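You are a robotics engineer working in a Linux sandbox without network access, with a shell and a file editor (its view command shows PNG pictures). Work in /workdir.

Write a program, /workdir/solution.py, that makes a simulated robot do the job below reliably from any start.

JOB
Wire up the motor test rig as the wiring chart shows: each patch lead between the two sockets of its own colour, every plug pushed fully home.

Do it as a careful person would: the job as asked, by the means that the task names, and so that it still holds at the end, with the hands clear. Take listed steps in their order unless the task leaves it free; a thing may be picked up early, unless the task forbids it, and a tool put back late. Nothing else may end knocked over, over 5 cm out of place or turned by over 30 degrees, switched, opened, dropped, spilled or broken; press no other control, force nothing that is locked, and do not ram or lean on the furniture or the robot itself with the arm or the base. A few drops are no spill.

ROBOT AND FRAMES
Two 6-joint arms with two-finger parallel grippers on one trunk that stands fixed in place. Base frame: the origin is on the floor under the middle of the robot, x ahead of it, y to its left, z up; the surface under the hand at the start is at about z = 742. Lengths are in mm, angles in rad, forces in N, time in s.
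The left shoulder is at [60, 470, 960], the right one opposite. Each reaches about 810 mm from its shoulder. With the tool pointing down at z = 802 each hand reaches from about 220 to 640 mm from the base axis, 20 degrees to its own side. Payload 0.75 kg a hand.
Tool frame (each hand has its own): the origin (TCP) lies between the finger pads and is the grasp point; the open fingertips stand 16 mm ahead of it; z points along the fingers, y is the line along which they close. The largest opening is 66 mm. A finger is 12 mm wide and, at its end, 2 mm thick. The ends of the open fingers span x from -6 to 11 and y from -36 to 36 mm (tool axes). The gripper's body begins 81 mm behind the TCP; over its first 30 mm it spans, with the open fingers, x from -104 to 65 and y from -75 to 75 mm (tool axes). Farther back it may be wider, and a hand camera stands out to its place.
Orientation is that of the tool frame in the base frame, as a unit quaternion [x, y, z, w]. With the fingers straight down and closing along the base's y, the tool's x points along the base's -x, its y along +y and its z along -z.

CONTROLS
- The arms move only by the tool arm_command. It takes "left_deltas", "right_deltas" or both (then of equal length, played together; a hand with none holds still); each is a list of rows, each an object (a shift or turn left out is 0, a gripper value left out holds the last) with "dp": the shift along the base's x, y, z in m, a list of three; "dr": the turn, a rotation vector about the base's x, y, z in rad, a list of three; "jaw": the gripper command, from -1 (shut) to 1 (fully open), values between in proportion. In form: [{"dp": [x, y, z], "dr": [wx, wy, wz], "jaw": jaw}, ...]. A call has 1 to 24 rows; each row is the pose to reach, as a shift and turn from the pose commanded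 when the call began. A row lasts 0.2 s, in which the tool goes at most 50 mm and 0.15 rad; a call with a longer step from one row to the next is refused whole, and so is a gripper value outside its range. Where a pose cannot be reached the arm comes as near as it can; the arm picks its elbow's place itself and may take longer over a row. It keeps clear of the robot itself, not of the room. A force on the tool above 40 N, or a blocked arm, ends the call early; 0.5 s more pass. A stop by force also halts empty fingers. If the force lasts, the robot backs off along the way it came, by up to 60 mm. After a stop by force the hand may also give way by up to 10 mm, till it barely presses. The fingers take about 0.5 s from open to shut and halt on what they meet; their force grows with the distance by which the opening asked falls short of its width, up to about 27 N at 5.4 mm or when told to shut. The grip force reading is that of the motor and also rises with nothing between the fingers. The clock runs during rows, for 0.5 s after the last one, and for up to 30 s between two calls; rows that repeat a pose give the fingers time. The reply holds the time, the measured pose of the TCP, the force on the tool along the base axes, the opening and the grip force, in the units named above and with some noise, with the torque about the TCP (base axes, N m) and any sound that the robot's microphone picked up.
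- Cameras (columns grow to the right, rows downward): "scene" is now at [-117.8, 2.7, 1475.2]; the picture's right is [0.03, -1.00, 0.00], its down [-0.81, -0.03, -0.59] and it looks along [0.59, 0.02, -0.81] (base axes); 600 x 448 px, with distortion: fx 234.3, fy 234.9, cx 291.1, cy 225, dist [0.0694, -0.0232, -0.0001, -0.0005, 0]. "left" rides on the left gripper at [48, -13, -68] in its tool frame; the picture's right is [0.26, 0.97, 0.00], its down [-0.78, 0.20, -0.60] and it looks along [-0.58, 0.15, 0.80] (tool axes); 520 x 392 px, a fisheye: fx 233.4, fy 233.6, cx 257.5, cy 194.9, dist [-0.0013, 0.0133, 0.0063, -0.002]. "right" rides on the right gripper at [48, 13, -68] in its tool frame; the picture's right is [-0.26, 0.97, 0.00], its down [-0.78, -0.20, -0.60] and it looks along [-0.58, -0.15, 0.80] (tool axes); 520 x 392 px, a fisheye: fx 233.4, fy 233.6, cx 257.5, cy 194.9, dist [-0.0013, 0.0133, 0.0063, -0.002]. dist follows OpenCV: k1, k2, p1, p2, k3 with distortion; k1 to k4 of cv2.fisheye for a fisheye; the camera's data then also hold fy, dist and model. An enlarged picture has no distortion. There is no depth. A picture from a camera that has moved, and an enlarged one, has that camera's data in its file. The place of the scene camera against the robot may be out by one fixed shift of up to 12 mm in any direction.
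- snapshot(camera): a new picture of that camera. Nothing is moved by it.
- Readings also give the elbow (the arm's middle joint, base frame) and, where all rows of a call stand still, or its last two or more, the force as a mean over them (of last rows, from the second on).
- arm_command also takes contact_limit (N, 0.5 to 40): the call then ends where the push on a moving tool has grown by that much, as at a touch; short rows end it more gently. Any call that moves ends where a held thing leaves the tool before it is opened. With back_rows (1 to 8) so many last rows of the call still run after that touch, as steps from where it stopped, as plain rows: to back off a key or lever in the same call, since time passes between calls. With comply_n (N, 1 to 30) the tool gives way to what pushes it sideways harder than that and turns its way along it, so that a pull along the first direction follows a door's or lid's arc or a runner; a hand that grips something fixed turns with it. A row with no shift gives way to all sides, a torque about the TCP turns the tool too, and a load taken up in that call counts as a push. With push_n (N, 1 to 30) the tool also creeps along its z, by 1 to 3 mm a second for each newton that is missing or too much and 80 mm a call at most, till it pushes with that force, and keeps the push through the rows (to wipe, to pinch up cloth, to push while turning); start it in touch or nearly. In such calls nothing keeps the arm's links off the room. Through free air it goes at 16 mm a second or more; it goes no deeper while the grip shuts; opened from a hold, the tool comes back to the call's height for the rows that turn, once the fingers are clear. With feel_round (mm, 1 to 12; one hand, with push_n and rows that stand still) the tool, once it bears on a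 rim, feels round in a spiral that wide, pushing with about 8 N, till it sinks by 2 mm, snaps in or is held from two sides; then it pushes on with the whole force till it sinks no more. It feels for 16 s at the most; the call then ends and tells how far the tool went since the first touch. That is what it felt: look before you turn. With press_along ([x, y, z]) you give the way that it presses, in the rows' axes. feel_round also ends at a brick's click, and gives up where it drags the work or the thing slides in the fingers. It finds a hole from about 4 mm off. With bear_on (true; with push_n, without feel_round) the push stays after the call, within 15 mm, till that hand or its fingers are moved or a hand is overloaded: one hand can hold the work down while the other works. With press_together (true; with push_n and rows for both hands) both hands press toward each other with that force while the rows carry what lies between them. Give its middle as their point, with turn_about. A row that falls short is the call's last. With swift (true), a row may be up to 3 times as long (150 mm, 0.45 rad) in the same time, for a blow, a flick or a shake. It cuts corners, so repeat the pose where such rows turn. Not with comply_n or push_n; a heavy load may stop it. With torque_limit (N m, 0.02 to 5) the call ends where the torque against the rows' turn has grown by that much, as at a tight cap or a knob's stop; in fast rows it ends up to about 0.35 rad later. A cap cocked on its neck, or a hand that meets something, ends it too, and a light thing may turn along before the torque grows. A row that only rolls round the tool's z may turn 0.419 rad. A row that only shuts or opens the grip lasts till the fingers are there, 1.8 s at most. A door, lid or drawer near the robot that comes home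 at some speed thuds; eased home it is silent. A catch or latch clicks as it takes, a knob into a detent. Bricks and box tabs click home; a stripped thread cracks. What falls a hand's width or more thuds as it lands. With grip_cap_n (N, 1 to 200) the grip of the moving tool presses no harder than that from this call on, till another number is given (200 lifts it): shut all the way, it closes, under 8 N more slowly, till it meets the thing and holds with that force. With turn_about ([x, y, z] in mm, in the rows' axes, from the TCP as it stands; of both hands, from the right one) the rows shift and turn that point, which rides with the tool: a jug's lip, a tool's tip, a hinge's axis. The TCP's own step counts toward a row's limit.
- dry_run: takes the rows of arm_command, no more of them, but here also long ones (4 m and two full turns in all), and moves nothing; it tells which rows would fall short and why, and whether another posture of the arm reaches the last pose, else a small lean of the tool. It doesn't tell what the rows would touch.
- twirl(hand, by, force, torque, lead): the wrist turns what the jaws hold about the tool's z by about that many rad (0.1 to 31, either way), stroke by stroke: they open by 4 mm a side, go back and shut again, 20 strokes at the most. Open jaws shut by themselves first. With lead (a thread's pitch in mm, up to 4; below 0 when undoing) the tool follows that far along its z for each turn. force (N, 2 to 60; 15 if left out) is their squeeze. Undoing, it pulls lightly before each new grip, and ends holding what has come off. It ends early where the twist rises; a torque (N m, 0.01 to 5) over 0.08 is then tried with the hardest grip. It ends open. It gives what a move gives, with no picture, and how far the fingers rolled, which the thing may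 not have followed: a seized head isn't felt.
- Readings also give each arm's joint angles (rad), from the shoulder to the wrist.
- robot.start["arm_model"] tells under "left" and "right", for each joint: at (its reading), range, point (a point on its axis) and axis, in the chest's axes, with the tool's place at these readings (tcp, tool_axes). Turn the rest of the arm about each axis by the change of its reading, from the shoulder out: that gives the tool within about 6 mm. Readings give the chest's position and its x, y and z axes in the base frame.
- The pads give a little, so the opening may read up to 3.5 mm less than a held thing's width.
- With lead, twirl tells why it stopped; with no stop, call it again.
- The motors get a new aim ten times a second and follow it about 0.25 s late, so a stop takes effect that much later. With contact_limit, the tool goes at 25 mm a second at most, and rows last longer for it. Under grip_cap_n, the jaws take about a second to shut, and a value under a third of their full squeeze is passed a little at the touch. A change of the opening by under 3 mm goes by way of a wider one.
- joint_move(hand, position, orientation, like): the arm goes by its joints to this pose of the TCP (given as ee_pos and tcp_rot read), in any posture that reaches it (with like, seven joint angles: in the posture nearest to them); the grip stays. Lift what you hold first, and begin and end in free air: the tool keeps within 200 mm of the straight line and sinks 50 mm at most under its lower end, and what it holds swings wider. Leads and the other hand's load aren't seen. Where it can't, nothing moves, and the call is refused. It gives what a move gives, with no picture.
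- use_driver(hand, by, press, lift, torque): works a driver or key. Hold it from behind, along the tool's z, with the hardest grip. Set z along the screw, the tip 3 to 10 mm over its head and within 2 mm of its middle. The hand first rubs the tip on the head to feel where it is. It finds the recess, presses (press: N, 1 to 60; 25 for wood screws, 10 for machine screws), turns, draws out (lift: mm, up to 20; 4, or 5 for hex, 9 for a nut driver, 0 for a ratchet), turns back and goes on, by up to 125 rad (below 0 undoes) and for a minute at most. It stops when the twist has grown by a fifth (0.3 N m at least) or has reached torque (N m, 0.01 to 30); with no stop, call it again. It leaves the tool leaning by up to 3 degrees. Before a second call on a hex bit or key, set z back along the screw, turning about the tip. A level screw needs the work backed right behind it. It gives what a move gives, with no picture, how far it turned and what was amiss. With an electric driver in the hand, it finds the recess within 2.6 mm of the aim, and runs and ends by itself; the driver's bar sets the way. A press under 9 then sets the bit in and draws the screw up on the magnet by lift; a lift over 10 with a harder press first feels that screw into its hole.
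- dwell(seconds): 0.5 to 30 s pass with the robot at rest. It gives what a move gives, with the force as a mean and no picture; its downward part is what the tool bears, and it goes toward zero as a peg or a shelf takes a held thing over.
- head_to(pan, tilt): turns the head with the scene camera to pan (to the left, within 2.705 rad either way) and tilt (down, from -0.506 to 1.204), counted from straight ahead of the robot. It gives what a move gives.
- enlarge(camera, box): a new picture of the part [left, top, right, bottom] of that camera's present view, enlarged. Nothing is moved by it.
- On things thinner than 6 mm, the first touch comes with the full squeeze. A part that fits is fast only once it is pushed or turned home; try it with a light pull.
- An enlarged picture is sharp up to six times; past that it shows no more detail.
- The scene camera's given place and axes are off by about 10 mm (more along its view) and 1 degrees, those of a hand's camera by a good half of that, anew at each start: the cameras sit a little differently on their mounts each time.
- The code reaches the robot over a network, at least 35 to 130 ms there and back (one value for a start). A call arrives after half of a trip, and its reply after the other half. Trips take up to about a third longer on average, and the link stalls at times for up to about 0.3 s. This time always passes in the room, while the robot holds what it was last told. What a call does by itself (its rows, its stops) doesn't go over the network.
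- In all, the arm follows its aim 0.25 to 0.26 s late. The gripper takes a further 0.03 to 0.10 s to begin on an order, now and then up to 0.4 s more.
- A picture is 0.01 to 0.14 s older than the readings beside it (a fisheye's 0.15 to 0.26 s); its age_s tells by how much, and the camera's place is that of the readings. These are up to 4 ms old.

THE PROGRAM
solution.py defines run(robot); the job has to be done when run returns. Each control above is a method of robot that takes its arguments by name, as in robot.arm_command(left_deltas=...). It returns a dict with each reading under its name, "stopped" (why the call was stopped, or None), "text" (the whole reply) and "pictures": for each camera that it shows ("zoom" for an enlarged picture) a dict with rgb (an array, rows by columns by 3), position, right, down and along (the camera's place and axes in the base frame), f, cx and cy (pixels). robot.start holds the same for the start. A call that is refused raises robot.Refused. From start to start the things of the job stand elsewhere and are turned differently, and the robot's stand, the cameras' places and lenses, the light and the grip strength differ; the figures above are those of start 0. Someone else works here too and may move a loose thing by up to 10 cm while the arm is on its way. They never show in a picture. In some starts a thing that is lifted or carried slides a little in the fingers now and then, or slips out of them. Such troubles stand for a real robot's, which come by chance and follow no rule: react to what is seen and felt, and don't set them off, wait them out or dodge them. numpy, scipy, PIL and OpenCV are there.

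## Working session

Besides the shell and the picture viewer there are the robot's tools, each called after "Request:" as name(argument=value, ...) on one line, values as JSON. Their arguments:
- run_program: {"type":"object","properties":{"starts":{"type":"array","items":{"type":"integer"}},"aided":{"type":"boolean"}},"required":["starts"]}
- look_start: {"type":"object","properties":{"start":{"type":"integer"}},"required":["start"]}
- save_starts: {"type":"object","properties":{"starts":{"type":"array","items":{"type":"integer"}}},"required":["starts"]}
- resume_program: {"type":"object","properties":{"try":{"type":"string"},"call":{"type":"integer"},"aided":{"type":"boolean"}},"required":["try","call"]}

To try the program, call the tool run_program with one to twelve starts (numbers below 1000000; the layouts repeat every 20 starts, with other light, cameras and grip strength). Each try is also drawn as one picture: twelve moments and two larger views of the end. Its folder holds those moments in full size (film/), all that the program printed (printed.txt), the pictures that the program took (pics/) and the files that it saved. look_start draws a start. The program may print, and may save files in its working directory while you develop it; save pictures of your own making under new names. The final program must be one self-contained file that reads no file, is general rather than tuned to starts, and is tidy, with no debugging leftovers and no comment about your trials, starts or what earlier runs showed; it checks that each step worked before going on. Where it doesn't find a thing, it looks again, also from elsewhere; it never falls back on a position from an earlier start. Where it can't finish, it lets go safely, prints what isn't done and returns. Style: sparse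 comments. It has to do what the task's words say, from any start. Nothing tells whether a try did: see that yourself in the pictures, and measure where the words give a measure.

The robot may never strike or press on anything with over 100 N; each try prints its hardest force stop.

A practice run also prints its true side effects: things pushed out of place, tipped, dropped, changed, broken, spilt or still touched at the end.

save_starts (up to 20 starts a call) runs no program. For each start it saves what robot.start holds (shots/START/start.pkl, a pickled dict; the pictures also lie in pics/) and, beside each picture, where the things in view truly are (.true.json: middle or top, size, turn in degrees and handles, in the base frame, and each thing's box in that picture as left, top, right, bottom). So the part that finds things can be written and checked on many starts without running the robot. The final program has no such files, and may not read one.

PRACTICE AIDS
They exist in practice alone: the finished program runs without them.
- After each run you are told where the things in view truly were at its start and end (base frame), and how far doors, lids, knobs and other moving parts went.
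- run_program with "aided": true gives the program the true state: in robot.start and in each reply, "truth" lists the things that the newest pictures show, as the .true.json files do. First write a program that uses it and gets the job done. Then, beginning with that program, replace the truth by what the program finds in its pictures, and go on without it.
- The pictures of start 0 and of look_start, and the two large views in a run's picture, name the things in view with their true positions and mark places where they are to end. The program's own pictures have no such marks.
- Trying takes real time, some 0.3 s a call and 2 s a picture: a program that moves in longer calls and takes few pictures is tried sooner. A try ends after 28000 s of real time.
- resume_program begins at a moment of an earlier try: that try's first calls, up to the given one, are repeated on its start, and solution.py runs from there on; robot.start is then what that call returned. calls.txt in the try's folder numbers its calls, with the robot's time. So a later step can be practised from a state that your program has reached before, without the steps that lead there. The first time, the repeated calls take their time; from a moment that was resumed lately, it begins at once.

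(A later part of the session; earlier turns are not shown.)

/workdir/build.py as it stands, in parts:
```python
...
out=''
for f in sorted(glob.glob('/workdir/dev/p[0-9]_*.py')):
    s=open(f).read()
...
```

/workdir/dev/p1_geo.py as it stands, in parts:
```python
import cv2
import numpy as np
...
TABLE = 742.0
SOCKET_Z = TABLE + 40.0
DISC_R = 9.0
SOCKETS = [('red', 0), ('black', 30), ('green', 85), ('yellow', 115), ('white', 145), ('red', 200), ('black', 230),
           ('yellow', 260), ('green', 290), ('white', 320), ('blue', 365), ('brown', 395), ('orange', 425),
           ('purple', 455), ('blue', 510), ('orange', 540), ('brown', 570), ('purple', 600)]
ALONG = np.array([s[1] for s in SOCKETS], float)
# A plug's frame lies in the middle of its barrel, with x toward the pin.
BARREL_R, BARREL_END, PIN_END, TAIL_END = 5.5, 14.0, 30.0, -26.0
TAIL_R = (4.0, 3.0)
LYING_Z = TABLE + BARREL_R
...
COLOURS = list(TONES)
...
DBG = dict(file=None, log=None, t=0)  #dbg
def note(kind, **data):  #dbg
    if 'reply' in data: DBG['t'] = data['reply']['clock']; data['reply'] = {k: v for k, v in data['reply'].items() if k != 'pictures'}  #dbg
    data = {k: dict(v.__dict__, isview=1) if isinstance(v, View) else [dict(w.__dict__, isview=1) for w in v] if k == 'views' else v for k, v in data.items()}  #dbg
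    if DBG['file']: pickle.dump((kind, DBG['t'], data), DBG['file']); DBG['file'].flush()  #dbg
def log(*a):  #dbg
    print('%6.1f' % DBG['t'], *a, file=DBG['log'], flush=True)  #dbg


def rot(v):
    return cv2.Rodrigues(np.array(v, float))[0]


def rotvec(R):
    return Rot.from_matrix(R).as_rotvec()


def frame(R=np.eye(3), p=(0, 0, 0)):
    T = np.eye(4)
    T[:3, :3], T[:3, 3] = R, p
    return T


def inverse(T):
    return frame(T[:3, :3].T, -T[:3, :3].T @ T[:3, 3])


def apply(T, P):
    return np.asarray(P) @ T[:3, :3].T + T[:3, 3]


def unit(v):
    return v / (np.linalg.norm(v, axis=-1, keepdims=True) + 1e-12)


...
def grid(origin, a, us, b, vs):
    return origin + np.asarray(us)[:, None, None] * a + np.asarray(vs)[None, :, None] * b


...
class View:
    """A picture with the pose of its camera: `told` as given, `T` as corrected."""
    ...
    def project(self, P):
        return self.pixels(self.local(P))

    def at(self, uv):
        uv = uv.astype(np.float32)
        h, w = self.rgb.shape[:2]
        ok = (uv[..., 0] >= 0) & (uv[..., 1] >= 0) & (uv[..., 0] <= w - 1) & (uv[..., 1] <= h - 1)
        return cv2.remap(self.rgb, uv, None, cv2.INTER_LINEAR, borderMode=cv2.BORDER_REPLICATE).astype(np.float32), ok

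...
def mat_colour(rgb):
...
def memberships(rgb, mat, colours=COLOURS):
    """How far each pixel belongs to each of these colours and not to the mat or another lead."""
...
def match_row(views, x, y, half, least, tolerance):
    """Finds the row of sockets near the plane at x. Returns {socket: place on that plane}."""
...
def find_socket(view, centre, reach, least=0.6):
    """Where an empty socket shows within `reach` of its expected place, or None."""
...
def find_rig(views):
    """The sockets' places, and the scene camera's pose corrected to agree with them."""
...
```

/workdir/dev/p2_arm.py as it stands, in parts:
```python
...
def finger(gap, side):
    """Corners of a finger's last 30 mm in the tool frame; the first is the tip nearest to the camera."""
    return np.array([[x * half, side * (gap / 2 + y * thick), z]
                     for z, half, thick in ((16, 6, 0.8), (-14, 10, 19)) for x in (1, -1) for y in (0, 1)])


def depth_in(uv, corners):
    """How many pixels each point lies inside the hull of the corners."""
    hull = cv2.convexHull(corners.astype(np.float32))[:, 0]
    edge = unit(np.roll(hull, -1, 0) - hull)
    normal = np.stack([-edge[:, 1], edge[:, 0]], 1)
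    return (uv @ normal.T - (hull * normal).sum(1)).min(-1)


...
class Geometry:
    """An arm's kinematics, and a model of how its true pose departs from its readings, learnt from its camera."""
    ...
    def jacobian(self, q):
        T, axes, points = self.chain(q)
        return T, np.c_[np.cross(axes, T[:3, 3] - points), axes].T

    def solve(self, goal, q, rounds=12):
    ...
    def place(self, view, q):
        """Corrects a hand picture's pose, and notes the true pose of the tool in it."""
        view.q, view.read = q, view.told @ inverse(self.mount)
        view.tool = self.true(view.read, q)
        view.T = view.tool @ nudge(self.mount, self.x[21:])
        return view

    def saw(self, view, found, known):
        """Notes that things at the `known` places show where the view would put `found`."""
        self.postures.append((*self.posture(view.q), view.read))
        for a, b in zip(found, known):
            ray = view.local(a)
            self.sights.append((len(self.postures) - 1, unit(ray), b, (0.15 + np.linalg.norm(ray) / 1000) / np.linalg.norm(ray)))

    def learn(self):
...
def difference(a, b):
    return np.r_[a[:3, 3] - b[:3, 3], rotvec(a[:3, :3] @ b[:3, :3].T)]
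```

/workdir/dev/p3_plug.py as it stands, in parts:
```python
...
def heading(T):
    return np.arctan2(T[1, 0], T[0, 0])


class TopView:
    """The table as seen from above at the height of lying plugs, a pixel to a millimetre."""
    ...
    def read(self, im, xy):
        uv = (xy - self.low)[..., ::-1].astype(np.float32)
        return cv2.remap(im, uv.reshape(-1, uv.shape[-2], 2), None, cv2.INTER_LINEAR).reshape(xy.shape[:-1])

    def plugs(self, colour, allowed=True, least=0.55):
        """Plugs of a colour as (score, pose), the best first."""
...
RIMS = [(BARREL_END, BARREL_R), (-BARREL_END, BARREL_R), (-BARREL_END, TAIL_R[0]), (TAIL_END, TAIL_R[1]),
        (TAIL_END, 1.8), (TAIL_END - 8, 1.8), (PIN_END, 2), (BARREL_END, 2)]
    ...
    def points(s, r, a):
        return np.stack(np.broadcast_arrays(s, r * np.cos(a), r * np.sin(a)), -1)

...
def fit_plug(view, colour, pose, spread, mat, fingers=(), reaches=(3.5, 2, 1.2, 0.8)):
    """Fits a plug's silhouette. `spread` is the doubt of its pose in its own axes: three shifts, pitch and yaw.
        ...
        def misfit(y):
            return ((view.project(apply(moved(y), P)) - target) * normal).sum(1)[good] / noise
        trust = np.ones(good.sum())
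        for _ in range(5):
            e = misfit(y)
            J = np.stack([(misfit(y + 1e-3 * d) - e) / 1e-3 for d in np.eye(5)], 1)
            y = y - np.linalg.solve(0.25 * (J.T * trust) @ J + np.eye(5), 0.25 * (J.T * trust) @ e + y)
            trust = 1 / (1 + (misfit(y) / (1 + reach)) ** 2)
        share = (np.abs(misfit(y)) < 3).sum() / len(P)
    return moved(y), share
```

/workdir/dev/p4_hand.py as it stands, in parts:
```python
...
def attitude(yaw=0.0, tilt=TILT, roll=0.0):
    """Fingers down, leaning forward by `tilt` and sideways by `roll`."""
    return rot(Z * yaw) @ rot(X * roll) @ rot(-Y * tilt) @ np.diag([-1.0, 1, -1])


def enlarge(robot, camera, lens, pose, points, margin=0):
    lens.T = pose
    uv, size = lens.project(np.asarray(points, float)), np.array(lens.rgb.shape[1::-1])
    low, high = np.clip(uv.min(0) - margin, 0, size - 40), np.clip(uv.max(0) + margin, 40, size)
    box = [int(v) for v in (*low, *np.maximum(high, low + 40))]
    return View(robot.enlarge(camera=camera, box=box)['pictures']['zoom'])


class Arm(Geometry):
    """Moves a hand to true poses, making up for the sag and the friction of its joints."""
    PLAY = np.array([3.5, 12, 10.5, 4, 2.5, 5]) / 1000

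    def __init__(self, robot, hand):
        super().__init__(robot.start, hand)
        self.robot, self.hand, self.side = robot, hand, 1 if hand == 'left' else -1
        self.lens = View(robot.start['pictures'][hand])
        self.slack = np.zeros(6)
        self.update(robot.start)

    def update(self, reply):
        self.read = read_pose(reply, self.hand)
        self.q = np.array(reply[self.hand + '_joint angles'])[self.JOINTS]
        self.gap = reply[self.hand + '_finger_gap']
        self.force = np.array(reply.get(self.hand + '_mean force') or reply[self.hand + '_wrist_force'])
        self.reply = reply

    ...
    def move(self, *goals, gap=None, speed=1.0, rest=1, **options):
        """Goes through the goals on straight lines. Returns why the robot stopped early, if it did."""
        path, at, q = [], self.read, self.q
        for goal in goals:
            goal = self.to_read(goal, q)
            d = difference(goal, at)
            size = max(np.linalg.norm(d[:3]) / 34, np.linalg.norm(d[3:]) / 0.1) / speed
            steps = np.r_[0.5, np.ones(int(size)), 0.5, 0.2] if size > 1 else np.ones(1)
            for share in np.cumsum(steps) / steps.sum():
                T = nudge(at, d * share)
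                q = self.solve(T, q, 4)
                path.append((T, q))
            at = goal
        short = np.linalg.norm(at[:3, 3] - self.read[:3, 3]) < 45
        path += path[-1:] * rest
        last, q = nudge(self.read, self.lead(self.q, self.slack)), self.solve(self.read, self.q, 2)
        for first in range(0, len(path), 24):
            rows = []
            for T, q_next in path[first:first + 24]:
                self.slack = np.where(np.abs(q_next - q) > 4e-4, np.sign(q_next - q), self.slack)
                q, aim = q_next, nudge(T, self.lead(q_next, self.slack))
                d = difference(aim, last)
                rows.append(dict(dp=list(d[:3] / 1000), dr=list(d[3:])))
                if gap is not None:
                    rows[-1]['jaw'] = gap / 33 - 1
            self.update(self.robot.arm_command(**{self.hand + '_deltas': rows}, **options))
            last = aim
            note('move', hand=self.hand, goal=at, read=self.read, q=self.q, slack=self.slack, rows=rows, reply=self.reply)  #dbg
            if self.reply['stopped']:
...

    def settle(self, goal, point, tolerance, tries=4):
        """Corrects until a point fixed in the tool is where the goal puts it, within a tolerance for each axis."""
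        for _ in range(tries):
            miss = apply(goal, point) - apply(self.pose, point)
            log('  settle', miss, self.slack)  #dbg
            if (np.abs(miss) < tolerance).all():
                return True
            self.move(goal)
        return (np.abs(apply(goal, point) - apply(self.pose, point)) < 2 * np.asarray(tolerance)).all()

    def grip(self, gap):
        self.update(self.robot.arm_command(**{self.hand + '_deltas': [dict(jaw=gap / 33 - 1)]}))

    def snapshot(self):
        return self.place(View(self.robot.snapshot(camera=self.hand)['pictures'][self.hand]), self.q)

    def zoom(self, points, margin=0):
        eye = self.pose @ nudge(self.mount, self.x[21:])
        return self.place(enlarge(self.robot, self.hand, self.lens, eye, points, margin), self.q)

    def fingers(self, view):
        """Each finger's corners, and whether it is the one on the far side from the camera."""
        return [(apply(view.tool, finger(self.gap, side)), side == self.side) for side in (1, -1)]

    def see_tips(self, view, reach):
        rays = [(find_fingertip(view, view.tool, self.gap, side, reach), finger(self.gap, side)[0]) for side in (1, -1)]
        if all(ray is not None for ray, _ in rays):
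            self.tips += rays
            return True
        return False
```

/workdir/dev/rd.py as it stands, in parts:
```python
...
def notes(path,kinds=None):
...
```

View /workdir/runs/008_start0/film.png

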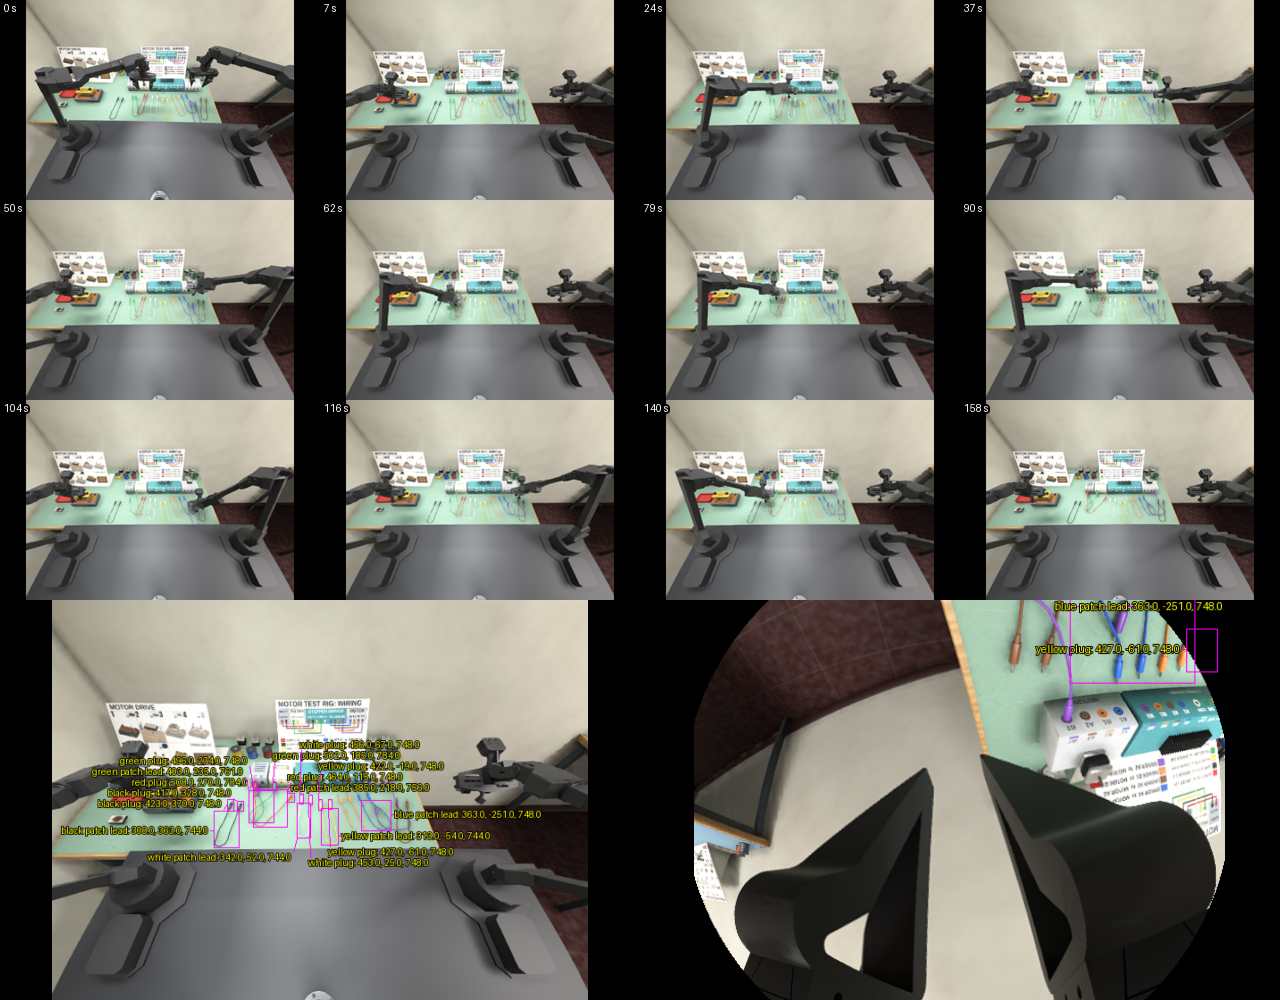

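```bash
cd /workdir; sed -i 's/^        share = (np.abs(misfit(y)) < 3).sum() \/ len(P)/&\n        DBG["miss"] = (np.log1p(misfit(y) ** 2).sum() + 2.5 * (len(P) - good.sum())) \/ len(P)  #dbg/' dev/p3_plug.py; cat > dev/c7.py <<'E'
import sys; sys.path.insert(0,'dev')
from rd import *
import p3_plug as P3
from scipy.optimize import minimize
N=[(k,d) for k,t,d in notes('runs/008_start0',('hover','held'))]; N=[N[i] for i in (0,1,3,4,6,7)]
D=pickle.load(open('dev/scenes.pkl','rb')); SC=[]
for s in (2,4,7,10):
    S,T,pics,truth=D[s]; Vs=[View(p) for p in pics]
    for v in Vs: v.T=T
    top=TopView(Vs,(230,-560),(620,540))
    for c in('red','purple','blue'):
        p=top.plugs(c)[0][1]; SC.append((min(Vs,key=lambda v:np.abs(v.project(p[:3,3])-np.array(v.rgb.shape[1::-1])/2).max()),c,p,top.mat))
def f(x,show=False):
    P3.RIMS[:]=[(x[0],5.5),(-x[0],5.5),(-x[0],x[1]),(x[3],x[2]),(x[3],1.75),(x[3]-8,1.75),(x[0]+16,2),(x[0],2)]
    tot=[]
    for k,d in N:
        v=d['view']; fg=[(apply(v.tool,finger(d['gap'],s)),(s>0)==(d['hand']=='left')) for s in(1,-1)]
        p0=d['seen'] if k=='held' else frame(rot(Z*heading(d['seen'])),d['seen'][:3,3])
        p,sh=fit_plug(v,d['colour'],p0,np.array([5,5,5,.004 if k=='hover' else .05,.1]),mat_colour(v.rgb),fg,(2,1,.8)); tot.append(DBG['miss'])
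        if show: print(k,sh,p[:3,3],np.degrees(rotvec(p[:3,:3])),(inverse(v.tool)@p)[:3,3])
    for v,c,p,mat in SC:
        fit_plug(v,c,p,np.array([3,2,.1,.003,.15]),mat,(),(2,1)); tot.append(DBG['miss']*0.5)
    if show: print(x,np.array(tot))
    return np.mean(tot)
x0=np.array([14,4,3,-26.]); f(x0,True)
r=minimize(f,x0,method='Nelder-Mead',options=dict(maxfev=120,initial_simplex=np.r_[[x0],x0+np.diag([-1,-.4,-.4,1])])); f(r.x,True)
E
python3 dev/c7.py
cat > dev/c8.py <<'E'
import sys; sys.path.insert(0,'dev')
from rd import *
st=pickle.load(open('shots/0/start.pkl','rb')); G={h:Geometry(st,h) for h in('left','right')}; prev={}
for k,t,d in notes('runs/008_start0',('move',)):
    if 'hand' not in d: prev={}; continue
    h=d['hand']
    if h in prev and len(d['rows'])<=3 and (57<t<77 or 107<t<117):
        p=prev[h]; _,J=G[h].jacobian(d['q']); r=d['rows'][-1]
        dc=np.linalg.solve(J,np.r_[np.array(r['dp'])*1000,r['dr']])*1000; dq=np.linalg.solve(J,difference(d['read'],p['read']))*1000; want=np.linalg.solve(J,difference(d['goal'],p['read']))*1000
        print('%.1f'%t,' | '.join('%5.1f %5.1f %5.1f'%(w,c,q) for w,c,q in zip(want,dc,dq)))
    prev[h]=d
E
python3 dev/c8.py
```

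```text
hover 0.55 [439.65 197.1  746.72] [-0.02  0.13 14.87] [14.67 -1.26 46.84]
held 0.8 [460.68 159.54 781.43] [-0.38  1.36 -0.26] [-2.68  0.03 12.54]
hover 0.5333333333333333 [ 391.02 -313.02  747.16] [-0.    0.13  1.04] [14.83  1.75 47.31]
held 0.875 [ 460.44 -335.04  780.41] [-0.22 -0.44 -1.87] [-3.61 -0.48 12.98]
hover 0.6333333333333333 [463.5  125.87 747.7 ] [  0.01   0.09 -13.16] [18.02  1.15 45.17]
held 0.875 [461.4  248.05 777.78] [0.05 2.56 0.46] [-2.17  0.09 13.03]
[ 14.   4.   3. -26.] [1.98 1.03 1.9  1.07 1.85 0.98 0.38 0.38 0.41 0.3  0.3  0.41 0.35 0.39 0.41 0.27 0.42 0.42]
hover 0.8833333333333333 [438.05 196.56 747.95] [-0.02  0.12 14.79] [15.51 -1.38 44.93]
held 0.9487179487179487 [459.19 159.39 781.97] [-0.39  0.5  -0.66] [-1.65 -0.13 11.32]
hover 0.85 [ 389.5  -312.9   748.29] [-0.    0.11  0.99] [15.6   1.89 45.58]
held 0.975 [ 458.95 -334.79  780.91] [-0.23 -1.36 -1.45] [-2.57 -0.22 11.81]
hover 0.8166666666666667 [463.61 125.92 747.52] [  0.01   0.11 -13.49] [18.02  1.22 45.37]
held 0.9487179487179487 [460.27 247.95 778.1 ] [0.05 1.45 0.08] [-1.35 -0.02 12.19]
[ 14.13   4.14   2.73 -25.12] [1.06 0.4  1.01 0.55 1.14 0.57 0.24 0.29 0.37 0.21 0.28 0.37 0.26 0.26 0.32 0.25 0.34 0.41]
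58.2   1.2   1.1  -0.5 |  66.3  65.7  68.1 | -12.5 -33.6 -26.5 | -65.5 -64.2 -53.3 | -28.2 -28.1 -25.7 |  88.1  86.9  72.2
59.1   1.7   1.6   0.5 |  -1.6 -23.6  -1.3 |  13.8  20.9   7.4 | -12.3 -12.2 -11.0 |  -2.4  -2.5  -5.5 |  16.0  16.0  19.3
60.1   1.2   1.3   1.0 |  -0.3   0.2  -1.1 |   6.4   6.2  11.5 |  -1.3  -1.6  -7.2 |   3.1   5.3   0.8 |  -3.2  -9.4  -1.0
61.0   0.3   0.2   1.9 |  11.2  34.2  12.7 |  -5.7 -22.0  -9.2 |  -5.5 -11.0 -15.7 |  -3.5  -8.3  -4.9 |  11.6  21.0  22.1
62.2  -1.7  -7.0   0.0 |  22.4  24.2  19.1 |   1.1  18.3   8.5 | -16.5 -24.5 -28.0 | -11.3 -12.6 -18.5 |  21.1  31.1  29.5
68.4 -39.9 -40.2 -40.7 |  21.2  19.9  19.8 | -23.4 -23.0 -23.9 | -79.9 -81.3 -79.4 | -15.7 -19.4 -17.1 |  34.9  36.1  30.8
69.4   0.8   7.0   1.1 |   1.4   1.8   1.0 |   0.5  20.7   7.3 |  -0.5  -0.5   0.4 |   1.3   5.0   1.2 |   4.2   4.3   8.3
70.4  -0.4  -0.3   0.3 |   0.5   0.3   3.8 |  -6.9 -20.9  -9.4 |  -0.9  -1.0  -5.8 |   0.1   0.1   5.4 |  -4.1  -9.8  -3.6
71.4  -0.7  -6.8  -0.0 |  -3.3 -24.1  -0.6 |   2.5  21.2   5.9 |   5.0   8.2   6.4 |  -5.3  -5.8  -5.6 |  -0.7  -1.1   1.1
72.3  -0.6  -0.6  -2.7 |  -2.6  -2.8  -2.4 |  -3.5 -20.9  -6.7 |  -1.3  -8.4   1.9 |   0.3   0.4  -6.0 |  -1.9  -1.4 -12.6
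73.3  -5.9  -8.1  -4.9 |   8.4  32.1   9.3 | -14.1 -17.3 -17.5 |  10.5  18.6   6.9 |   7.6   7.6   9.9 | -11.0 -21.4  -9.0
74.3  -1.0  -1.1  -1.8 |  -0.9 -24.0  -0.9 |   3.4  21.0   8.2 |   3.6   3.6   2.8 |  -2.3  -5.2  -3.2 |  -2.0  -2.1  -1.9
75.3   0.7   7.0  -0.2 |   0.0  -0.1   0.1 |  -4.8 -21.0 -11.5 |   0.8   0.6  17.1 |   0.8   5.0   3.4 |  -0.0   0.2 -11.8
76.2   0.9   1.0   0.6 |   0.0   0.5  -0.9 |   6.6  20.6   9.9 | -16.7 -17.0 -26.8 |  -2.4  -4.5  -6.3 |  12.2  12.7  19.2
109.0 -59.3 -60.0 -63.8 |  21.0  19.4  20.9 | -58.7 -58.4 -58.8 | 166.8 170.4 166.5 | -24.6 -24.5 -29.3 | -239.6 -246.9 -234.6
110.0   4.5   7.2  -0.8 |   0.0   0.1   0.4 |   0.1   0.1  -2.3 |  -0.5  -0.9  20.7 |   4.7   5.3   4.0 |  -4.1  -3.5 -26.1
110.9   5.4   5.5   3.7 |  -0.3  -0.1  -0.3 |   2.4  20.7  10.4 | -21.6 -22.0 -36.2 |   0.9   1.0  -5.3 |  22.4  22.9  30.9
111.9   1.6   1.6   3.8 |   0.1  -0.1   0.3 |  -8.1 -21.0  -4.2 |  14.3  14.9 -14.9 |   6.2   5.9   7.2 |  -8.2 -11.1  17.6
112.9  -8.0 -13.1  -1.5 |   9.1   9.0  10.5 | -22.3 -22.2 -22.0 |  63.8  64.5  50.6 |   1.6   1.9   3.5 | -66.3 -67.3 -52.2
113.8  -6.5  -6.7  -9.9 |  -1.3 -24.0  -3.3 |  -0.4  -0.4  -3.9 |  13.9  14.4  53.6 |  -1.7  -5.2  -0.3 | -14.8 -15.5 -49.3
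114.9   3.4   7.2   0.5 |   2.0  24.5   1.7 |   3.4  20.7  11.3 | -40.7 -41.6 -64.5 |  -1.0  -0.5  -5.3 |  35.6  36.6  57.0
115.9   2.9   2.9   3.8 |   0.4   0.3   0.9 |  -7.9 -21.1  -8.5 |  22.4  22.7  29.1 |   4.4   4.9   8.7 | -20.0 -20.4 -25.1
116.9  -1.0  -7.1   2.3 |  -0.5 -24.1  -3.0 |   0.7  21.0   4.1 |  -7.0  -7.6  -2.7 |  -4.3  -5.1  -1.8 |   5.3   9.5   3.5
```

```bash
cd /workdir; python3 - <<'E'
s=open('dev/p1_geo.py').read()
s=s.replace("SOCKET_Z = TABLE + 40.0","SOCKET_Z = TABLE + 42.0").replace("= 5.5, 14.0, 30.0, -26.0","= 5.6, 14.4, 30.4, -25.6").replace("TAIL_R = (4.0, 3.0)","TAIL_R = (4.2, 2.8)")
open('dev/p1_geo.py','w').write(s)
s=open('dev/p4_hand.py').read()
s=s.replace("PLAY = np.array([3.5, 12, 10.5, 4, 2.5, 5]) / 1000","PLAY = np.array([4, 11, 7, 1, 1.5, 1]) / 1000")
s=s.replace("if size > 1 else np.ones(1)","if size > 1 else np.ones(2)")
s=s.replace('''                self.slack = np.where(np.abs(q_next - q) > 4e-4, np.sign(q_next - q), self.slack)
''','''                self.slack = np.clip(self.slack + np.clip((q_next - q) / 6e-4, -1, 1), -1, 1)
''')
s=s.replace('''    def settle(self, goal, point, tolerance, tries=4):''','''    def stretch(self, goal):
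        """How far a true pose puts the wrist from the shoulder."""
        shoulder = self.points[1] + self.x[:3]
        return np.linalg.norm(apply(goal, apply(inverse(self.tool0), self.points[4])) - shoulder)

    def settle(self, goal, point, tolerance, tries=3):''')
open('dev/p4_hand.py','w').write(s)
E
cat > dev/p5_job.py <<'E'
from p4_hand import *
#--

OPEN = 21.0
REACH = 588.0
BOX_TOP = TABLE + 70.0
TIP = PIN_END * X


def shifted(T, d):
    return frame(p=d) @ T


def box_round(pose, low, high):
    return apply(pose, [[x, y, z] for x in (low[0], high[0]) for y in (low[1], high[1]) for z in (low[2], high[2])])


def grasp_pose(plug, tilt, reverse=False):
    """The tool's pose with the fingertips on the table on both sides of a lying plug's barrel."""
    yaw = heading(plug) + np.pi * reverse
    R = attitude(yaw, tilt)
    corner = plug[:3, 3] - 2.7 * rot(Z * yaw)[:, 0] - BARREL_R * Z
    return frame(R, corner - R @ [6, 0, 16])


def hand_points(gap):
    """Points on the outside of the fingers and the gripper's body, in the tool frame."""
    P = [[x * (6 + (16 - z) * 0.2), side * (gap / 2 + 1 + (16 - z) * 0.6), z]
         for z in np.arange(16, -81, -8) for x in (-1, 0, 1) for side in (-1, 1)]
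    return np.array(P + [[x, y, z] for x in np.linspace(-104, 65, 7) for y in np.linspace(-75, 75, 5) for z in (-81, -111)])


class Job:
    def __init__(self, robot):
        self.robot = robot
        self.arms = [Arm(robot, 'left'), Arm(robot, 'right')]
        self.lens = View(robot.start['pictures']['scene'])
        self.home = set()
        self.fails = {c: 0 for c in COLOURS}

    def park(self, arm):
        rest = frame(attitude(), (330, 480 * arm.side, 950))
        here = arm.pose
        if np.linalg.norm(here[:3, 3] - rest[:3, 3]) > 40:
            arm.move(*[shifted(here, (860 - here[2, 3]) * Z)] * int(here[2, 3] < 850), rest, gap=OPEN, rest=0)

    def scene_views(self):
        views = [enlarge(self.robot, 'scene', self.lens, self.eye, [[x, y + d, z] for x, z in ((230, TABLE), (580, 820)) for d in (-200, 200)])
                 for y in self.middle + np.array([330, 0, -330])]
        for v in views:
            v.T = self.eye
        return views

    def survey(self):
        for arm in self.arms:
            self.park(arm)
        self.robot.head_to(pan=0, tilt=0.92)
        self.eye, self.middle = View(self.robot.snapshot(camera='scene')['pictures']['scene']).told, 0
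        self.S, self.eye = find_rig(self.scene_views())
        self.face, self.middle = self.S[0, 0], self.S[:, 1].mean()
        log('rig', self.S[0])  #dbg

    def see_sockets(self, arm, view, reach):
        near = [k for k, s in enumerate(self.S) if unit(s - view.T[:3, 3])[0] > 0.55]
        found = {k: find_socket(view, self.S[k], reach) for k in near}
        found = {k: p for k, p in found.items() if p is not None}
        if found:
            arm.saw(view, found.values(), self.S[list(found)])
        return found

    def calibrate(self, arm):
        side, face = arm.side, self.face
        end = self.S[0 if side > 0 else -1, 1]
        tips = np.r_[finger(OPEN, 1)[:1], finger(OPEN, -1)[:1]]
        for y in (260, 200, 140):
            arm.move(frame(attitude(0, 0.1), (340, y * side, 880)), gap=OPEN)
            view = arm.zoom(apply(arm.pose, tips), 55)
            note('tips', view=view, hand=arm.hand, gap=arm.gap)  #dbg
            if arm.see_tips(view, 14):
                arm.learn()
                arm.tips = []
                if arm.see_tips(arm.place(view, arm.q), 2):
                    arm.learn()
                    break
        log(arm.hand, 'mount', arm.x[21:24], y)  #dbg
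        stations = [(-100, end - 50 * side, 870, -0.2, 45), (-130, 50 * side, 860, 0.3, 45), (-70, 20 * side, 840, -0.3, 38),
                    (-60, end / 2, 840, -0.35, 35), (-55, end - 30 * side, 840, 0.3, 30)]
        views = []
        for n, (x, y, z, yaw, tilt) in enumerate(stations):
            arm.move(frame(attitude(yaw * side, np.radians(tilt)), (face + x, y, z)), gap=66, rest=3)
            view = arm.snapshot()
            views.append(view)
            if n < 2:
                found = match_row([view], face, view.T[1, 3], 260, 4, 4)
                if found:
                    arm.saw(view, found.values(), self.S[list(found)])
            else:
                found = self.see_sockets(arm, view, 8)
            log(arm.hand, 'station', n, len(found), np.mean([found[k] - self.S[k] for k in found], 0) if found else '')  #dbg
            note('station', view=view, hand=arm.hand)  #dbg
            arm.learn()
        arm.postures, arm.sights = [], []
        for view in views:
            self.see_sockets(arm, arm.place(view, view.q), 3)
        arm.learn()
        e = np.linalg.norm(arm.fit.fun[:-27].reshape(-1, 3), axis=1); x = arm.x  #dbg
        log(arm.hand, len(e), 'res %.1f %.1f' % (np.median(e), e.max()), 'b', x[:3], 'dq', np.degrees(x[3:9]), 'fl', np.degrees(x[10:14]), 'm', x[21:24], np.degrees(x[24:]))  #dbg
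        self.park(arm)

    def best_view(self, point):
        return min(self.views, key=lambda v: np.abs(v.project(point) / v.rgb.shape[1::-1] - 0.5).max())

    def look(self):
        """Finds the loose plugs with both hands out of the way."""
        for arm in self.arms:
            self.park(arm)
        self.views = self.scene_views()
        self.top = top = TopView(self.views, (200, self.middle - 540), (640, self.middle + 540))
        before = (top.P[..., 0] < self.face - 4) | (np.abs(top.P[..., 1] - self.middle) > 335)
        self.loose = {}
        for colour in COLOURS:
            wanted = sum(c == colour and k not in self.home for k, (c, _) in enumerate(SOCKETS))
            found = []
            for score, pose in top.plugs(colour, before) if wanted else []:
                pose, share = fit_plug(self.best_view(pose[:3, 3]), colour, pose, np.array([3, 2, 0.3, 0.02, 0.15]), top.mat)
                if score + share > 1.35:
                    found.append((score + share, pose))
            found.sort(key=lambda f: -f[0])
            self.loose[colour] = [pose for _, pose in found[:wanted]]
            if len(found) < wanted or wanted and found[wanted - 1][0] < 1.7: log('look', colour, wanted, np.array([f[0] for f in found]))  #dbg
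        note('look', views=self.views, loose=self.loose, S=self.S, home=set(self.home))  #dbg

    def clear_of_rig(self, tool, gap=OPEN):
        P = apply(tool, hand_points(gap))
        beside = np.abs(P[:, 1] - self.middle) < 330
        hit = beside & (P[:, 0] > self.face - 5) & (P[:, 2] < BOX_TOP + np.where(P[:, 0] > self.face + 25, 45, 6))
        for k in self.home:
            d = P - self.S[k]
            hit |= (d[:, 0] > -43) & (np.hypot(d[:, 1], np.maximum(d[:, 2], 0)) < 8) & (d[:, 2] > -12)
        return not hit.any()

    def seat_pose(self, arm, k, held):
        """The cheapest turn of a held plug about its pin that lets the arm seat it, as (cost, plug pose)."""
        options = []
        for roll in (0, 8, 16, 24):
            plug = frame(rot(-X * np.radians(roll) * -arm.side * -1), self.S[k] - BARREL_END * X)
            stretch = arm.stretch(plug @ inverse(held))
            if stretch < REACH:
                options.append((roll / 16 + max(stretch - 540, 0) / 30, roll, plug))
        return min(options, key=lambda o: o[:2])[::2] if options else (np.inf, None)

    def clutter(self, colour, plug):
        """How much of each other colour lies where the fingers would close."""
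        xy = apply(plug, grid(np.zeros(3), X, np.arange(-8, 11, 2), Y, np.arange(-11, 12)))[..., :2]
        return {c: self.top.read(m, xy).mean() * 8 for c, m in self.top.member.items() if c != colour}

    def ways(self, colour):
        """Ways to take a loose plug of this colour to a socket, the cheapest first."""
        empty = [k for k, (c, _) in enumerate(SOCKETS) if c == colour and k not in self.home]
        ways = []
        for plug in self.loose[colour]:
            crowd = sum(self.clutter(colour, plug).values())
            others = [p for p in self.loose[colour] if p is not plug]
            for k in empty:
                cost = 2 * crowd + np.linalg.norm(self.S[k] - plug[:3, 3]) / 200
                if others and np.sign(self.S[k, 1] - plug[1, 3]) == np.sign(others[0][1, 3] - plug[1, 3]):
                    cost += 0.7
                for arm in self.arms:
                    for tilt, dear in ((30, 0), (38, 0.5), (45, 1), (20, 1)):
                        tool = grasp_pose(plug, np.radians(tilt))
                        seat = self.seat_pose(arm, k, inverse(tool) @ plug)[0]
                        if seat < np.inf and self.can_take(arm, tool):
                            ways.append((cost + dear + seat + max(arm.stretch(tool) - 550, 0) / 30, plug, k, arm, np.radians(tilt)))
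        return sorted(ways, key=lambda w: w[0])

    def can_take(self, arm, tool):
        yaw = np.arctan2(-tool[0, 1], tool[1, 1])
        return 170 < arm.stretch(tool) < REACH and abs(yaw + 0.3 * arm.side) < 2.0 and self.clear_of_rig(tool)

    def order(self):
        """The leads still to do, in the order in which they get least in each other's way."""
        todo = [c for c in COLOURS if any(s[0] == c and k not in self.home for k, s in enumerate(SOCKETS))]
        before = np.zeros((len(todo), len(todo)))
        for i, a in enumerate(todo):
            legs = [self.S[k, 1] for k, (c, _) in enumerate(SOCKETS) if c == a and k not in self.home]
            crowds = [self.clutter(a, plug) for plug in self.loose[a]]
            for j, b in enumerate(todo):
                if a != b:
                    before[i, j] = sum(2 * crowd[b] for crowd in crowds) + 0.01 * (j < i)
                    before[i, j] += sum(np.exp(-((p[1, 3] - y) / 22) ** 2) for p in self.loose[b] for y in legs)
                    before[i, j] += 3 * self.fails[a] + 2 * (len(legs) == 2 and any(SOCKETS[k][0] == b for k in self.home))
        best = {(): (0, [])}
        for size in range(1, len(todo) + 1):
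            for group in combinations(range(len(todo)), size):
                rests = [(i, tuple(j for j in group if j != i)) for i in group]
                best[group] = min((before[i, list(rest)].sum() + best[rest][0], [i] + best[rest][1]) for i, rest in rests)
        return [todo[i] for i in best[tuple(range(len(todo)))][1]]

    def aim_fingers(self, view, colour, plug, mat):
        """Where along a plug, and how wide on either side of it, the fingers have the most room."""
        along, across = np.arange(-16, 19), np.arange(-15, 15.1, 0.5)
        P = apply(plug, grid(-3 * Z, X, along, Y, across))
        uv = view.project(P)
        member = memberships(view.at(uv)[0], mat)
        ring = np.array([[s, BARREL_R * np.cos(a), BARREL_R * np.sin(a)] for s in (TAIL_END, PIN_END) for a in np.arange(0, 6.3, 0.4)])
        own = depth_in(uv, view.project(apply(plug, ring))) > -0.008 * view.f[0]
        things = sum(m * ~own if c == colour else m for c, m in member.items())
        options = []
        for shift in (0, -3, 3, -6, 6):
            rows = (along >= shift - 8) & (along <= shift + 9)
            for left in (5, 3, 1.5):
                for right in (5, 3, 1.5):
                    columns = (across < BARREL_R + left + 2) & (across > -BARREL_R - right - 2)
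                    area = things[rows][:, columns].sum() * 0.5
                    options.append((area + abs(shift) + 6 / left + 6 / right, area, shift, left, right))
        return min(options)[1:]

    def pick(self, arm, colour, plug, tilt, reverse=False):
        """Takes up a lying plug. Returns its pose in the tool frame, or None."""
        hover = shifted(grasp_pose(plug, tilt, reverse), 40 * Z)
        arm.move(shifted(hover, 55 * Z), hover, gap=OPEN, rest=2)
        tips = apply(arm.pose, np.r_[finger(OPEN, 1)[:1], finger(OPEN, -1)[:1]])
        view = arm.zoom(np.r_[box_round(plug, (-40, -25, 0), (35, 25, 0)), tips], 20)
        self.mat = mat = mat_colour(view.rgb)
        seen, share = fit_plug(view, colour, plug, np.array([4, 4, 2, 0.03, 0.08]), mat, arm.fingers(view), (5, 3, 1.5, 0.8))
        note('hover', view=view, hand=arm.hand, colour=colour, plug=plug, seen=seen, gap=arm.gap)  #dbg
        log('hover', colour, 'share %.2f' % share, 'shift', seen[:3, 3] - plug[:3, 3], np.degrees(rotvec(seen[:3, :3] @ plug[:3, :3].T)), 'q', arm.q)  #dbg
        if share < 0.5:
            return None
        area, shift, left, right = self.aim_fingers(view, colour, seen, mat)
        gap = 2 * BARREL_R + left + right
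        grasp = grasp_pose(seen @ frame(p=(shift, (left - right) / 2, 0)), tilt, reverse)
        arm.move(shifted(grasp, 14 * Z), gap=gap)
        arm.settle(shifted(grasp, 14 * Z), 14 * Z, np.array([1, 1, 2]) * (0.7 + 0.3 * min(left, right)))
        arm.move(shifted(grasp, -2 * Z), speed=0.3)
        log('down area %.0f' % area, shift, left, right, 'miss', arm.pose[:3, 3] - grasp[:3, 3], 'tip z %.1f' % (apply(arm.pose, [6, 0, 16])[2] - TABLE), arm.force)  #dbg
        held = inverse(shifted(grasp, max(arm.pose[2, 3] - grasp[2, 3], 0) * Z)) @ frame(rot(Z * heading(seen)), seen[:3, 3])
        held[1, 3] = 0
        arm.grip(0)
        log('shut', arm.gap, arm.pose[:3, 3] - grasp[:3, 3], arm.force)  #dbg
        if not 8.5 < arm.gap < 11.5:
            arm.grip(gap)
            return None
        return held

    def in_hand(self, arm, view, colour, held):
        """Measures how the plug lies in the fingers."""
        spread, fits = np.array([2.5, 0.5, 1.5, 0.08, 0.012]), []
        for x, z, pitch in ((0, 0, 0), (5, 0, 0), (-5, 0, 0), (0, 0, 0.2), (0, 0, -0.2), (0, -4, 0), (0, 4, 0)):
            guess = view.tool @ held @ frame(rot(Y * pitch), (x, 0, z))
            fits.append(fit_plug(view, colour, guess, spread, self.mat, arm.fingers(view)))
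            if fits[-1][1] > 0.85:
                break
        seen, share = max(fits, key=lambda f: f[1])
        return inverse(view.tool) @ seen, share

    def plug_in(self, arm, k, held):
        """Carries the held plug to its socket and pushes it home."""
        colour = SOCKETS[k][0]
        seat = self.seat_pose(arm, k, held)[1]
        for attempt in range(3):
            look = shifted(seat, -48 * X) @ inverse(held) @ frame(p=0.75 * (arm.mount[1, 3] + arm.x[22]) * Y)
            way = [] if attempt else [shifted(arm.pose, (825 - arm.pose[2, 3]) * Z), shifted(look, 35 * Z)]
            if arm.move(*way, look, rest=2) or arm.gap < 8.5:
                log('lost', arm.gap, arm.reply['stopped'])  #dbg
                return False
            view = arm.zoom(np.r_[box_round(arm.pose @ held, (-34, -7, -7), (30, 7, 7)), box_round(frame(p=self.S[k]), (0, -14, -14), (0, 14, 14))], 8)
            seen, share = self.in_hand(arm, view, colour, held)
            found = find_socket(view, self.S[k], 6, 0.4)
            note('held', view=view, hand=arm.hand, colour=colour, held=held, seen=view.tool @ seen, gap=arm.gap, socket=self.S[k], found=found, mat=self.mat)  #dbg
            log('held share %.2f' % share, (inverse(held) @ seen)[:3, 3], np.degrees(rotvec((inverse(held) @ seen)[:3, :3])), 'socket', None if found is None else found - self.S[k], 'q', arm.q)  #dbg
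            if share > 0.5:
                held = seen
            goal = shifted(seat, (0 * X if found is None else found - self.S[k]) - 21 * X) @ inverse(held)
            tip = apply(held, TIP)
            arm.move(shifted(goal, -12 * X), goal)
            arm.settle(goal, tip, (2.5, 1.2, 1.2), 2)
            before = apply(arm.pose, tip)  #dbg
            arm.update(self.robot.arm_command(**{arm.hand + '_deltas': [dict()] * 3}, push_n=20, press_along=[1, 0, 0], feel_round=3))
            depth = apply(arm.pose, tip)[0] - self.face
            snapped = 'snap' in arm.reply['text']
            note('move', reply=arm.reply)  #dbg
            log('feel', snapped, 'from', before - self.S[k], 'to', apply(arm.pose, tip) - self.S[k], arm.force, arm.gap, [l[:110] for l in arm.reply['text'].split('\n') if not l.startswith(('left', 'right', 'chest', 'head', 'clock'))])  #dbg
            if found is not None:
                arm.saw(view, [found], [self.S[k]])
            if snapped and depth > 11:
                arm.grip(OPEN)
                arm.move(shifted(arm.pose, -35 * arm.pose[:3, 2] + 10 * Z + 8 * X), rest=0)
                arm.learn()
                return True
            arm.move(shifted(arm.pose, -(depth + 8) * X), speed=0.3)
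        return False

    def step(self):
        self.look()
        order = self.order()
        log('order', order)  #dbg
        for colour in order:
            ways = self.ways(colour)
            if ways:
                cost, plug, k, arm, tilt = ways[0]
                log('== way', colour, 'cost %.1f' % cost, plug[:2, 3], '%.0f' % np.degrees(heading(plug)), 'to', k, self.S[k, 1].round(), arm.hand, np.degrees(tilt))  #dbg
                held = self.pick(arm, colour, plug, tilt)
                if held is not None and self.plug_in(arm, k, held):
                    self.home.add(k)
                    self.fails[colour] = 0
                else:
                    self.fails[colour] += 1
                    if held is not None:
                        arm.move(shifted(arm.pose, -60 * X), shifted(arm.pose, -60 * X - (arm.pose[2, 3] - 763) * Z))
                        arm.grip(OPEN)
                return True
            log('no way', colour, [(p[:2, 3], np.degrees(heading(p)).round()) for p in self.loose[colour]])  #dbg
        return False


def run(robot):
    DBG['file'], DBG['log'] = open('notes.pkl', 'wb'), open('log.txt', 'w')  #dbg
    job = Job(robot)
    job.survey()
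    for arm in job.arms:
        job.calibrate(arm)
    for _ in range(22):
        if len(job.home) == 18 or not job.step():
            break
    job.look()
    print('home', len(job.home))  #dbg
E
sed -i 's/^import cv2$/from itertools import combinations\n\nimport cv2/' dev/p1_geo.py
python3 - <<'E'
import sys; sys.path.insert(0,'/workdir/dev')
s=open('/workdir/dev/p5_job.py').read()
s=s.replace("rot(-X * np.radians(roll) * -arm.side * -1)","rot(-X * np.radians(roll) * arm.side)")
open('/workdir/dev/p5_job.py','w').write(s)
from p5_job import *
import pickle
st=pickle.load(open('/workdir/shots/0/start.pkl','rb'))
class R: start=st
j=Job(R); j.S=np.array([520,180,784.])-np.outer(ALONG,Y); j.face=520; j.middle=-120
for t in (30,38,45):
  held=inverse(grasp_pose(frame(),np.radians(t)))
  for a in j.arms: print(t,a.hand,[(int(j.S[k,1]),round(j.seat_pose(a,k,held)[0],1)) for k in range(2,10)])
D=pickle.load(open('/workdir/dev/scenes.pkl','rb'))
for s in (0,8,18):
    S,T,pics,truth=D[s]; V=[View(p) for p in pics]; j.S,j.eye=find_rig(V); j.face,j.middle=j.S[0,0],j.S[:,1].mean()
    for v in V: v.T=j.eye
    j.park=lambda a:None; j.scene_views=lambda:V
    t=time.time(); j.look(); o=j.order(); print(o,time.time()-t); t=time.time()
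    for c in o:
        w=j.ways(c); print(c,[(round(x[0],1),int(x[1][1,3]),x[2],x[3].hand[0],round(np.degrees(x[4]))) for x in w[:2]],end=' ')
    print(time.time()-t)
E
```

```text
30 left [(95, 0.0), (65, 0.0), (35, np.float64(0.4)), (-20, 1.5), (-50, np.float64(2.2)), (-80, np.float64(3.0)), (-110, inf), (-140, inf)]
30 right [(95, inf), (65, np.float64(2.6)), (35, np.float64(1.8)), (-20, np.float64(0.6)), (-50, np.float64(0.0)), (-80, 0.0), (-110, 0.0), (-140, 0.0)]
38 left [(95, 0.0), (65, 0.0), (35, 0.0), (-20, np.float64(1.1)), (-50, np.float64(1.9)), (-80, np.float64(2.7)), (-110, inf), (-140, inf)]
38 right [(95, inf), (65, np.float64(2.3)), (35, 1.5), (-20, np.float64(0.3)), (-50, 0.0), (-80, 0.0), (-110, 0.0), (-140, 0.0)]
45 left [(95, 0.0), (65, 0.0), (35, 0.0), (-20, np.float64(1.0)), (-50, np.float64(1.7)), (-80, np.float64(2.6)), (-110, inf), (-140, inf)]
45 right [(95, np.float64(3.0)), (65, np.float64(2.1)), (35, np.float64(1.3)), (-20, 0.0), (-50, 0.0), (-80, 0.0), (-110, 0.0), (-140, 0.0)]
['white', 'green', 'black', 'purple', 'brown', 'red', 'orange', 'yellow', 'blue'] 0.7929656505584717
white [(np.float64(0.6), 52, 4, 'l', 30), (np.float64(1.1), 52, 4, 'l', 38)] green [(np.float64(0.5), 196, 2, 'l', 30), (np.float64(1.0), 196, 2, 'l', 38)] black [(np.float64(1.0), 313, 1, 'l', 30), (np.float64(1.5), 313, 1, 'l', 38)] purple [(np.float64(1.5), -313, 17, 'r', 30), (np.float64(1.7), -271, 13, 'r', 30)] brown [(np.float64(1.1), -366, 16, 'r', 30), (np.float64(1.6), -366, 16, 'r', 38)] red [(np.float64(1.8), 102, 5, 'l', 30), (np.float64(2.1), 126, 0, 'l', 30)] orange [(np.float64(2.7), -163, 12, 'r', 30), (np.float64(3.1), -163, 15, 'r', 30)] yellow [(np.float64(2.7), -34, 7, 'r', 30), (np.float64(2.7), -34, 7, 'r', 38)] blue [(np.float64(0.5), -250,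 14, 'r', 30), (np.float64(0.8), -209, 10, 'r', 30)] 0.10080957412719727
['green', 'black', 'blue', 'purple', 'brown', 'red', 'orange', 'yellow', 'white'] 0.7920722961425781
green [(np.float64(0.5), 125, 2, 'l', 30), (np.float64(1.0), 125, 2, 'l', 38)] black [(np.float64(1.5), 303, 1, 'l', 30), (np.float64(2.0), 303, 1, 'l', 38)] blue [(np.float64(0.6), -311, 14, 'r', 30), (np.float64(0.8), -271, 10, 'r', 30)] purple [(np.float64(1.6), -407, 17, 'r', 30), (np.float64(1.7), -372, 13, 'r', 30)] brown [(np.float64(1.8), -479, 16, 'r', 30), (np.float64(2.3), -479, 16, 'r', 38)] red [(np.float64(2.2), 65, 0, 'l', 30), (np.float64(2.7), 65, 0, 'l', 38)] orange [(np.float64(3.2), -214, 12, 'r', 30), (np.float64(3.5), -214, 15, 'r', 30)] yellow [(np.float64(0.8), -92, 7, 'r', 30), (np.float64(1.3), -92, 7, 'r', 38)] white [(np.float64(1.0), 14, 4, 'l', 30), (np.float64(1.1), 14, 4, 'l', 38)] 0.10271096229553223
   0.0 look black 2 [1.94 1.45]
['white', 'green', 'black', 'purple', 'brown', 'red', 'orange', 'yellow', 'blue'] 0.7940857410430908
white [(np.float64(0.8), 31, 4, 'l', 30), (np.float64(1.0), -10, 9, 'r', 30)] green [(np.float64(0.4), 186, 2, 'l', 30), (np.float64(0.9), 186, 2, 'l', 38)] black [(np.float64(1.8), 291, 1, 'l', 30), (np.float64(2.3), 291, 1, 'l', 38)] purple [(np.float64(1.4), -332, 17, 'r', 30), (np.float64(1.4), -299, 13, 'r', 30)] brown [(np.float64(1.1), -386, 16, 'r', 30), (np.float64(1.6), -386, 16, 'r', 38)] red [(np.float64(2.1), 137, 0, 'l', 30), (np.float64(2.4), 96, 5, 'l', 30)] orange [(np.float64(2.4), -162, 12, 'r', 30), (np.float64(2.8), -162, 15, 'r', 30)] yellow [(np.float64(2.6), -43, 7, 'r', 30), (np.float64(2.8), -43, 7, 'r', 38)] blue [(np.float64(0.7), -263, 14, 'r', 30), (np.float64(0.9), -221, 10, 'r', 30)] 0.09846234321594238
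```

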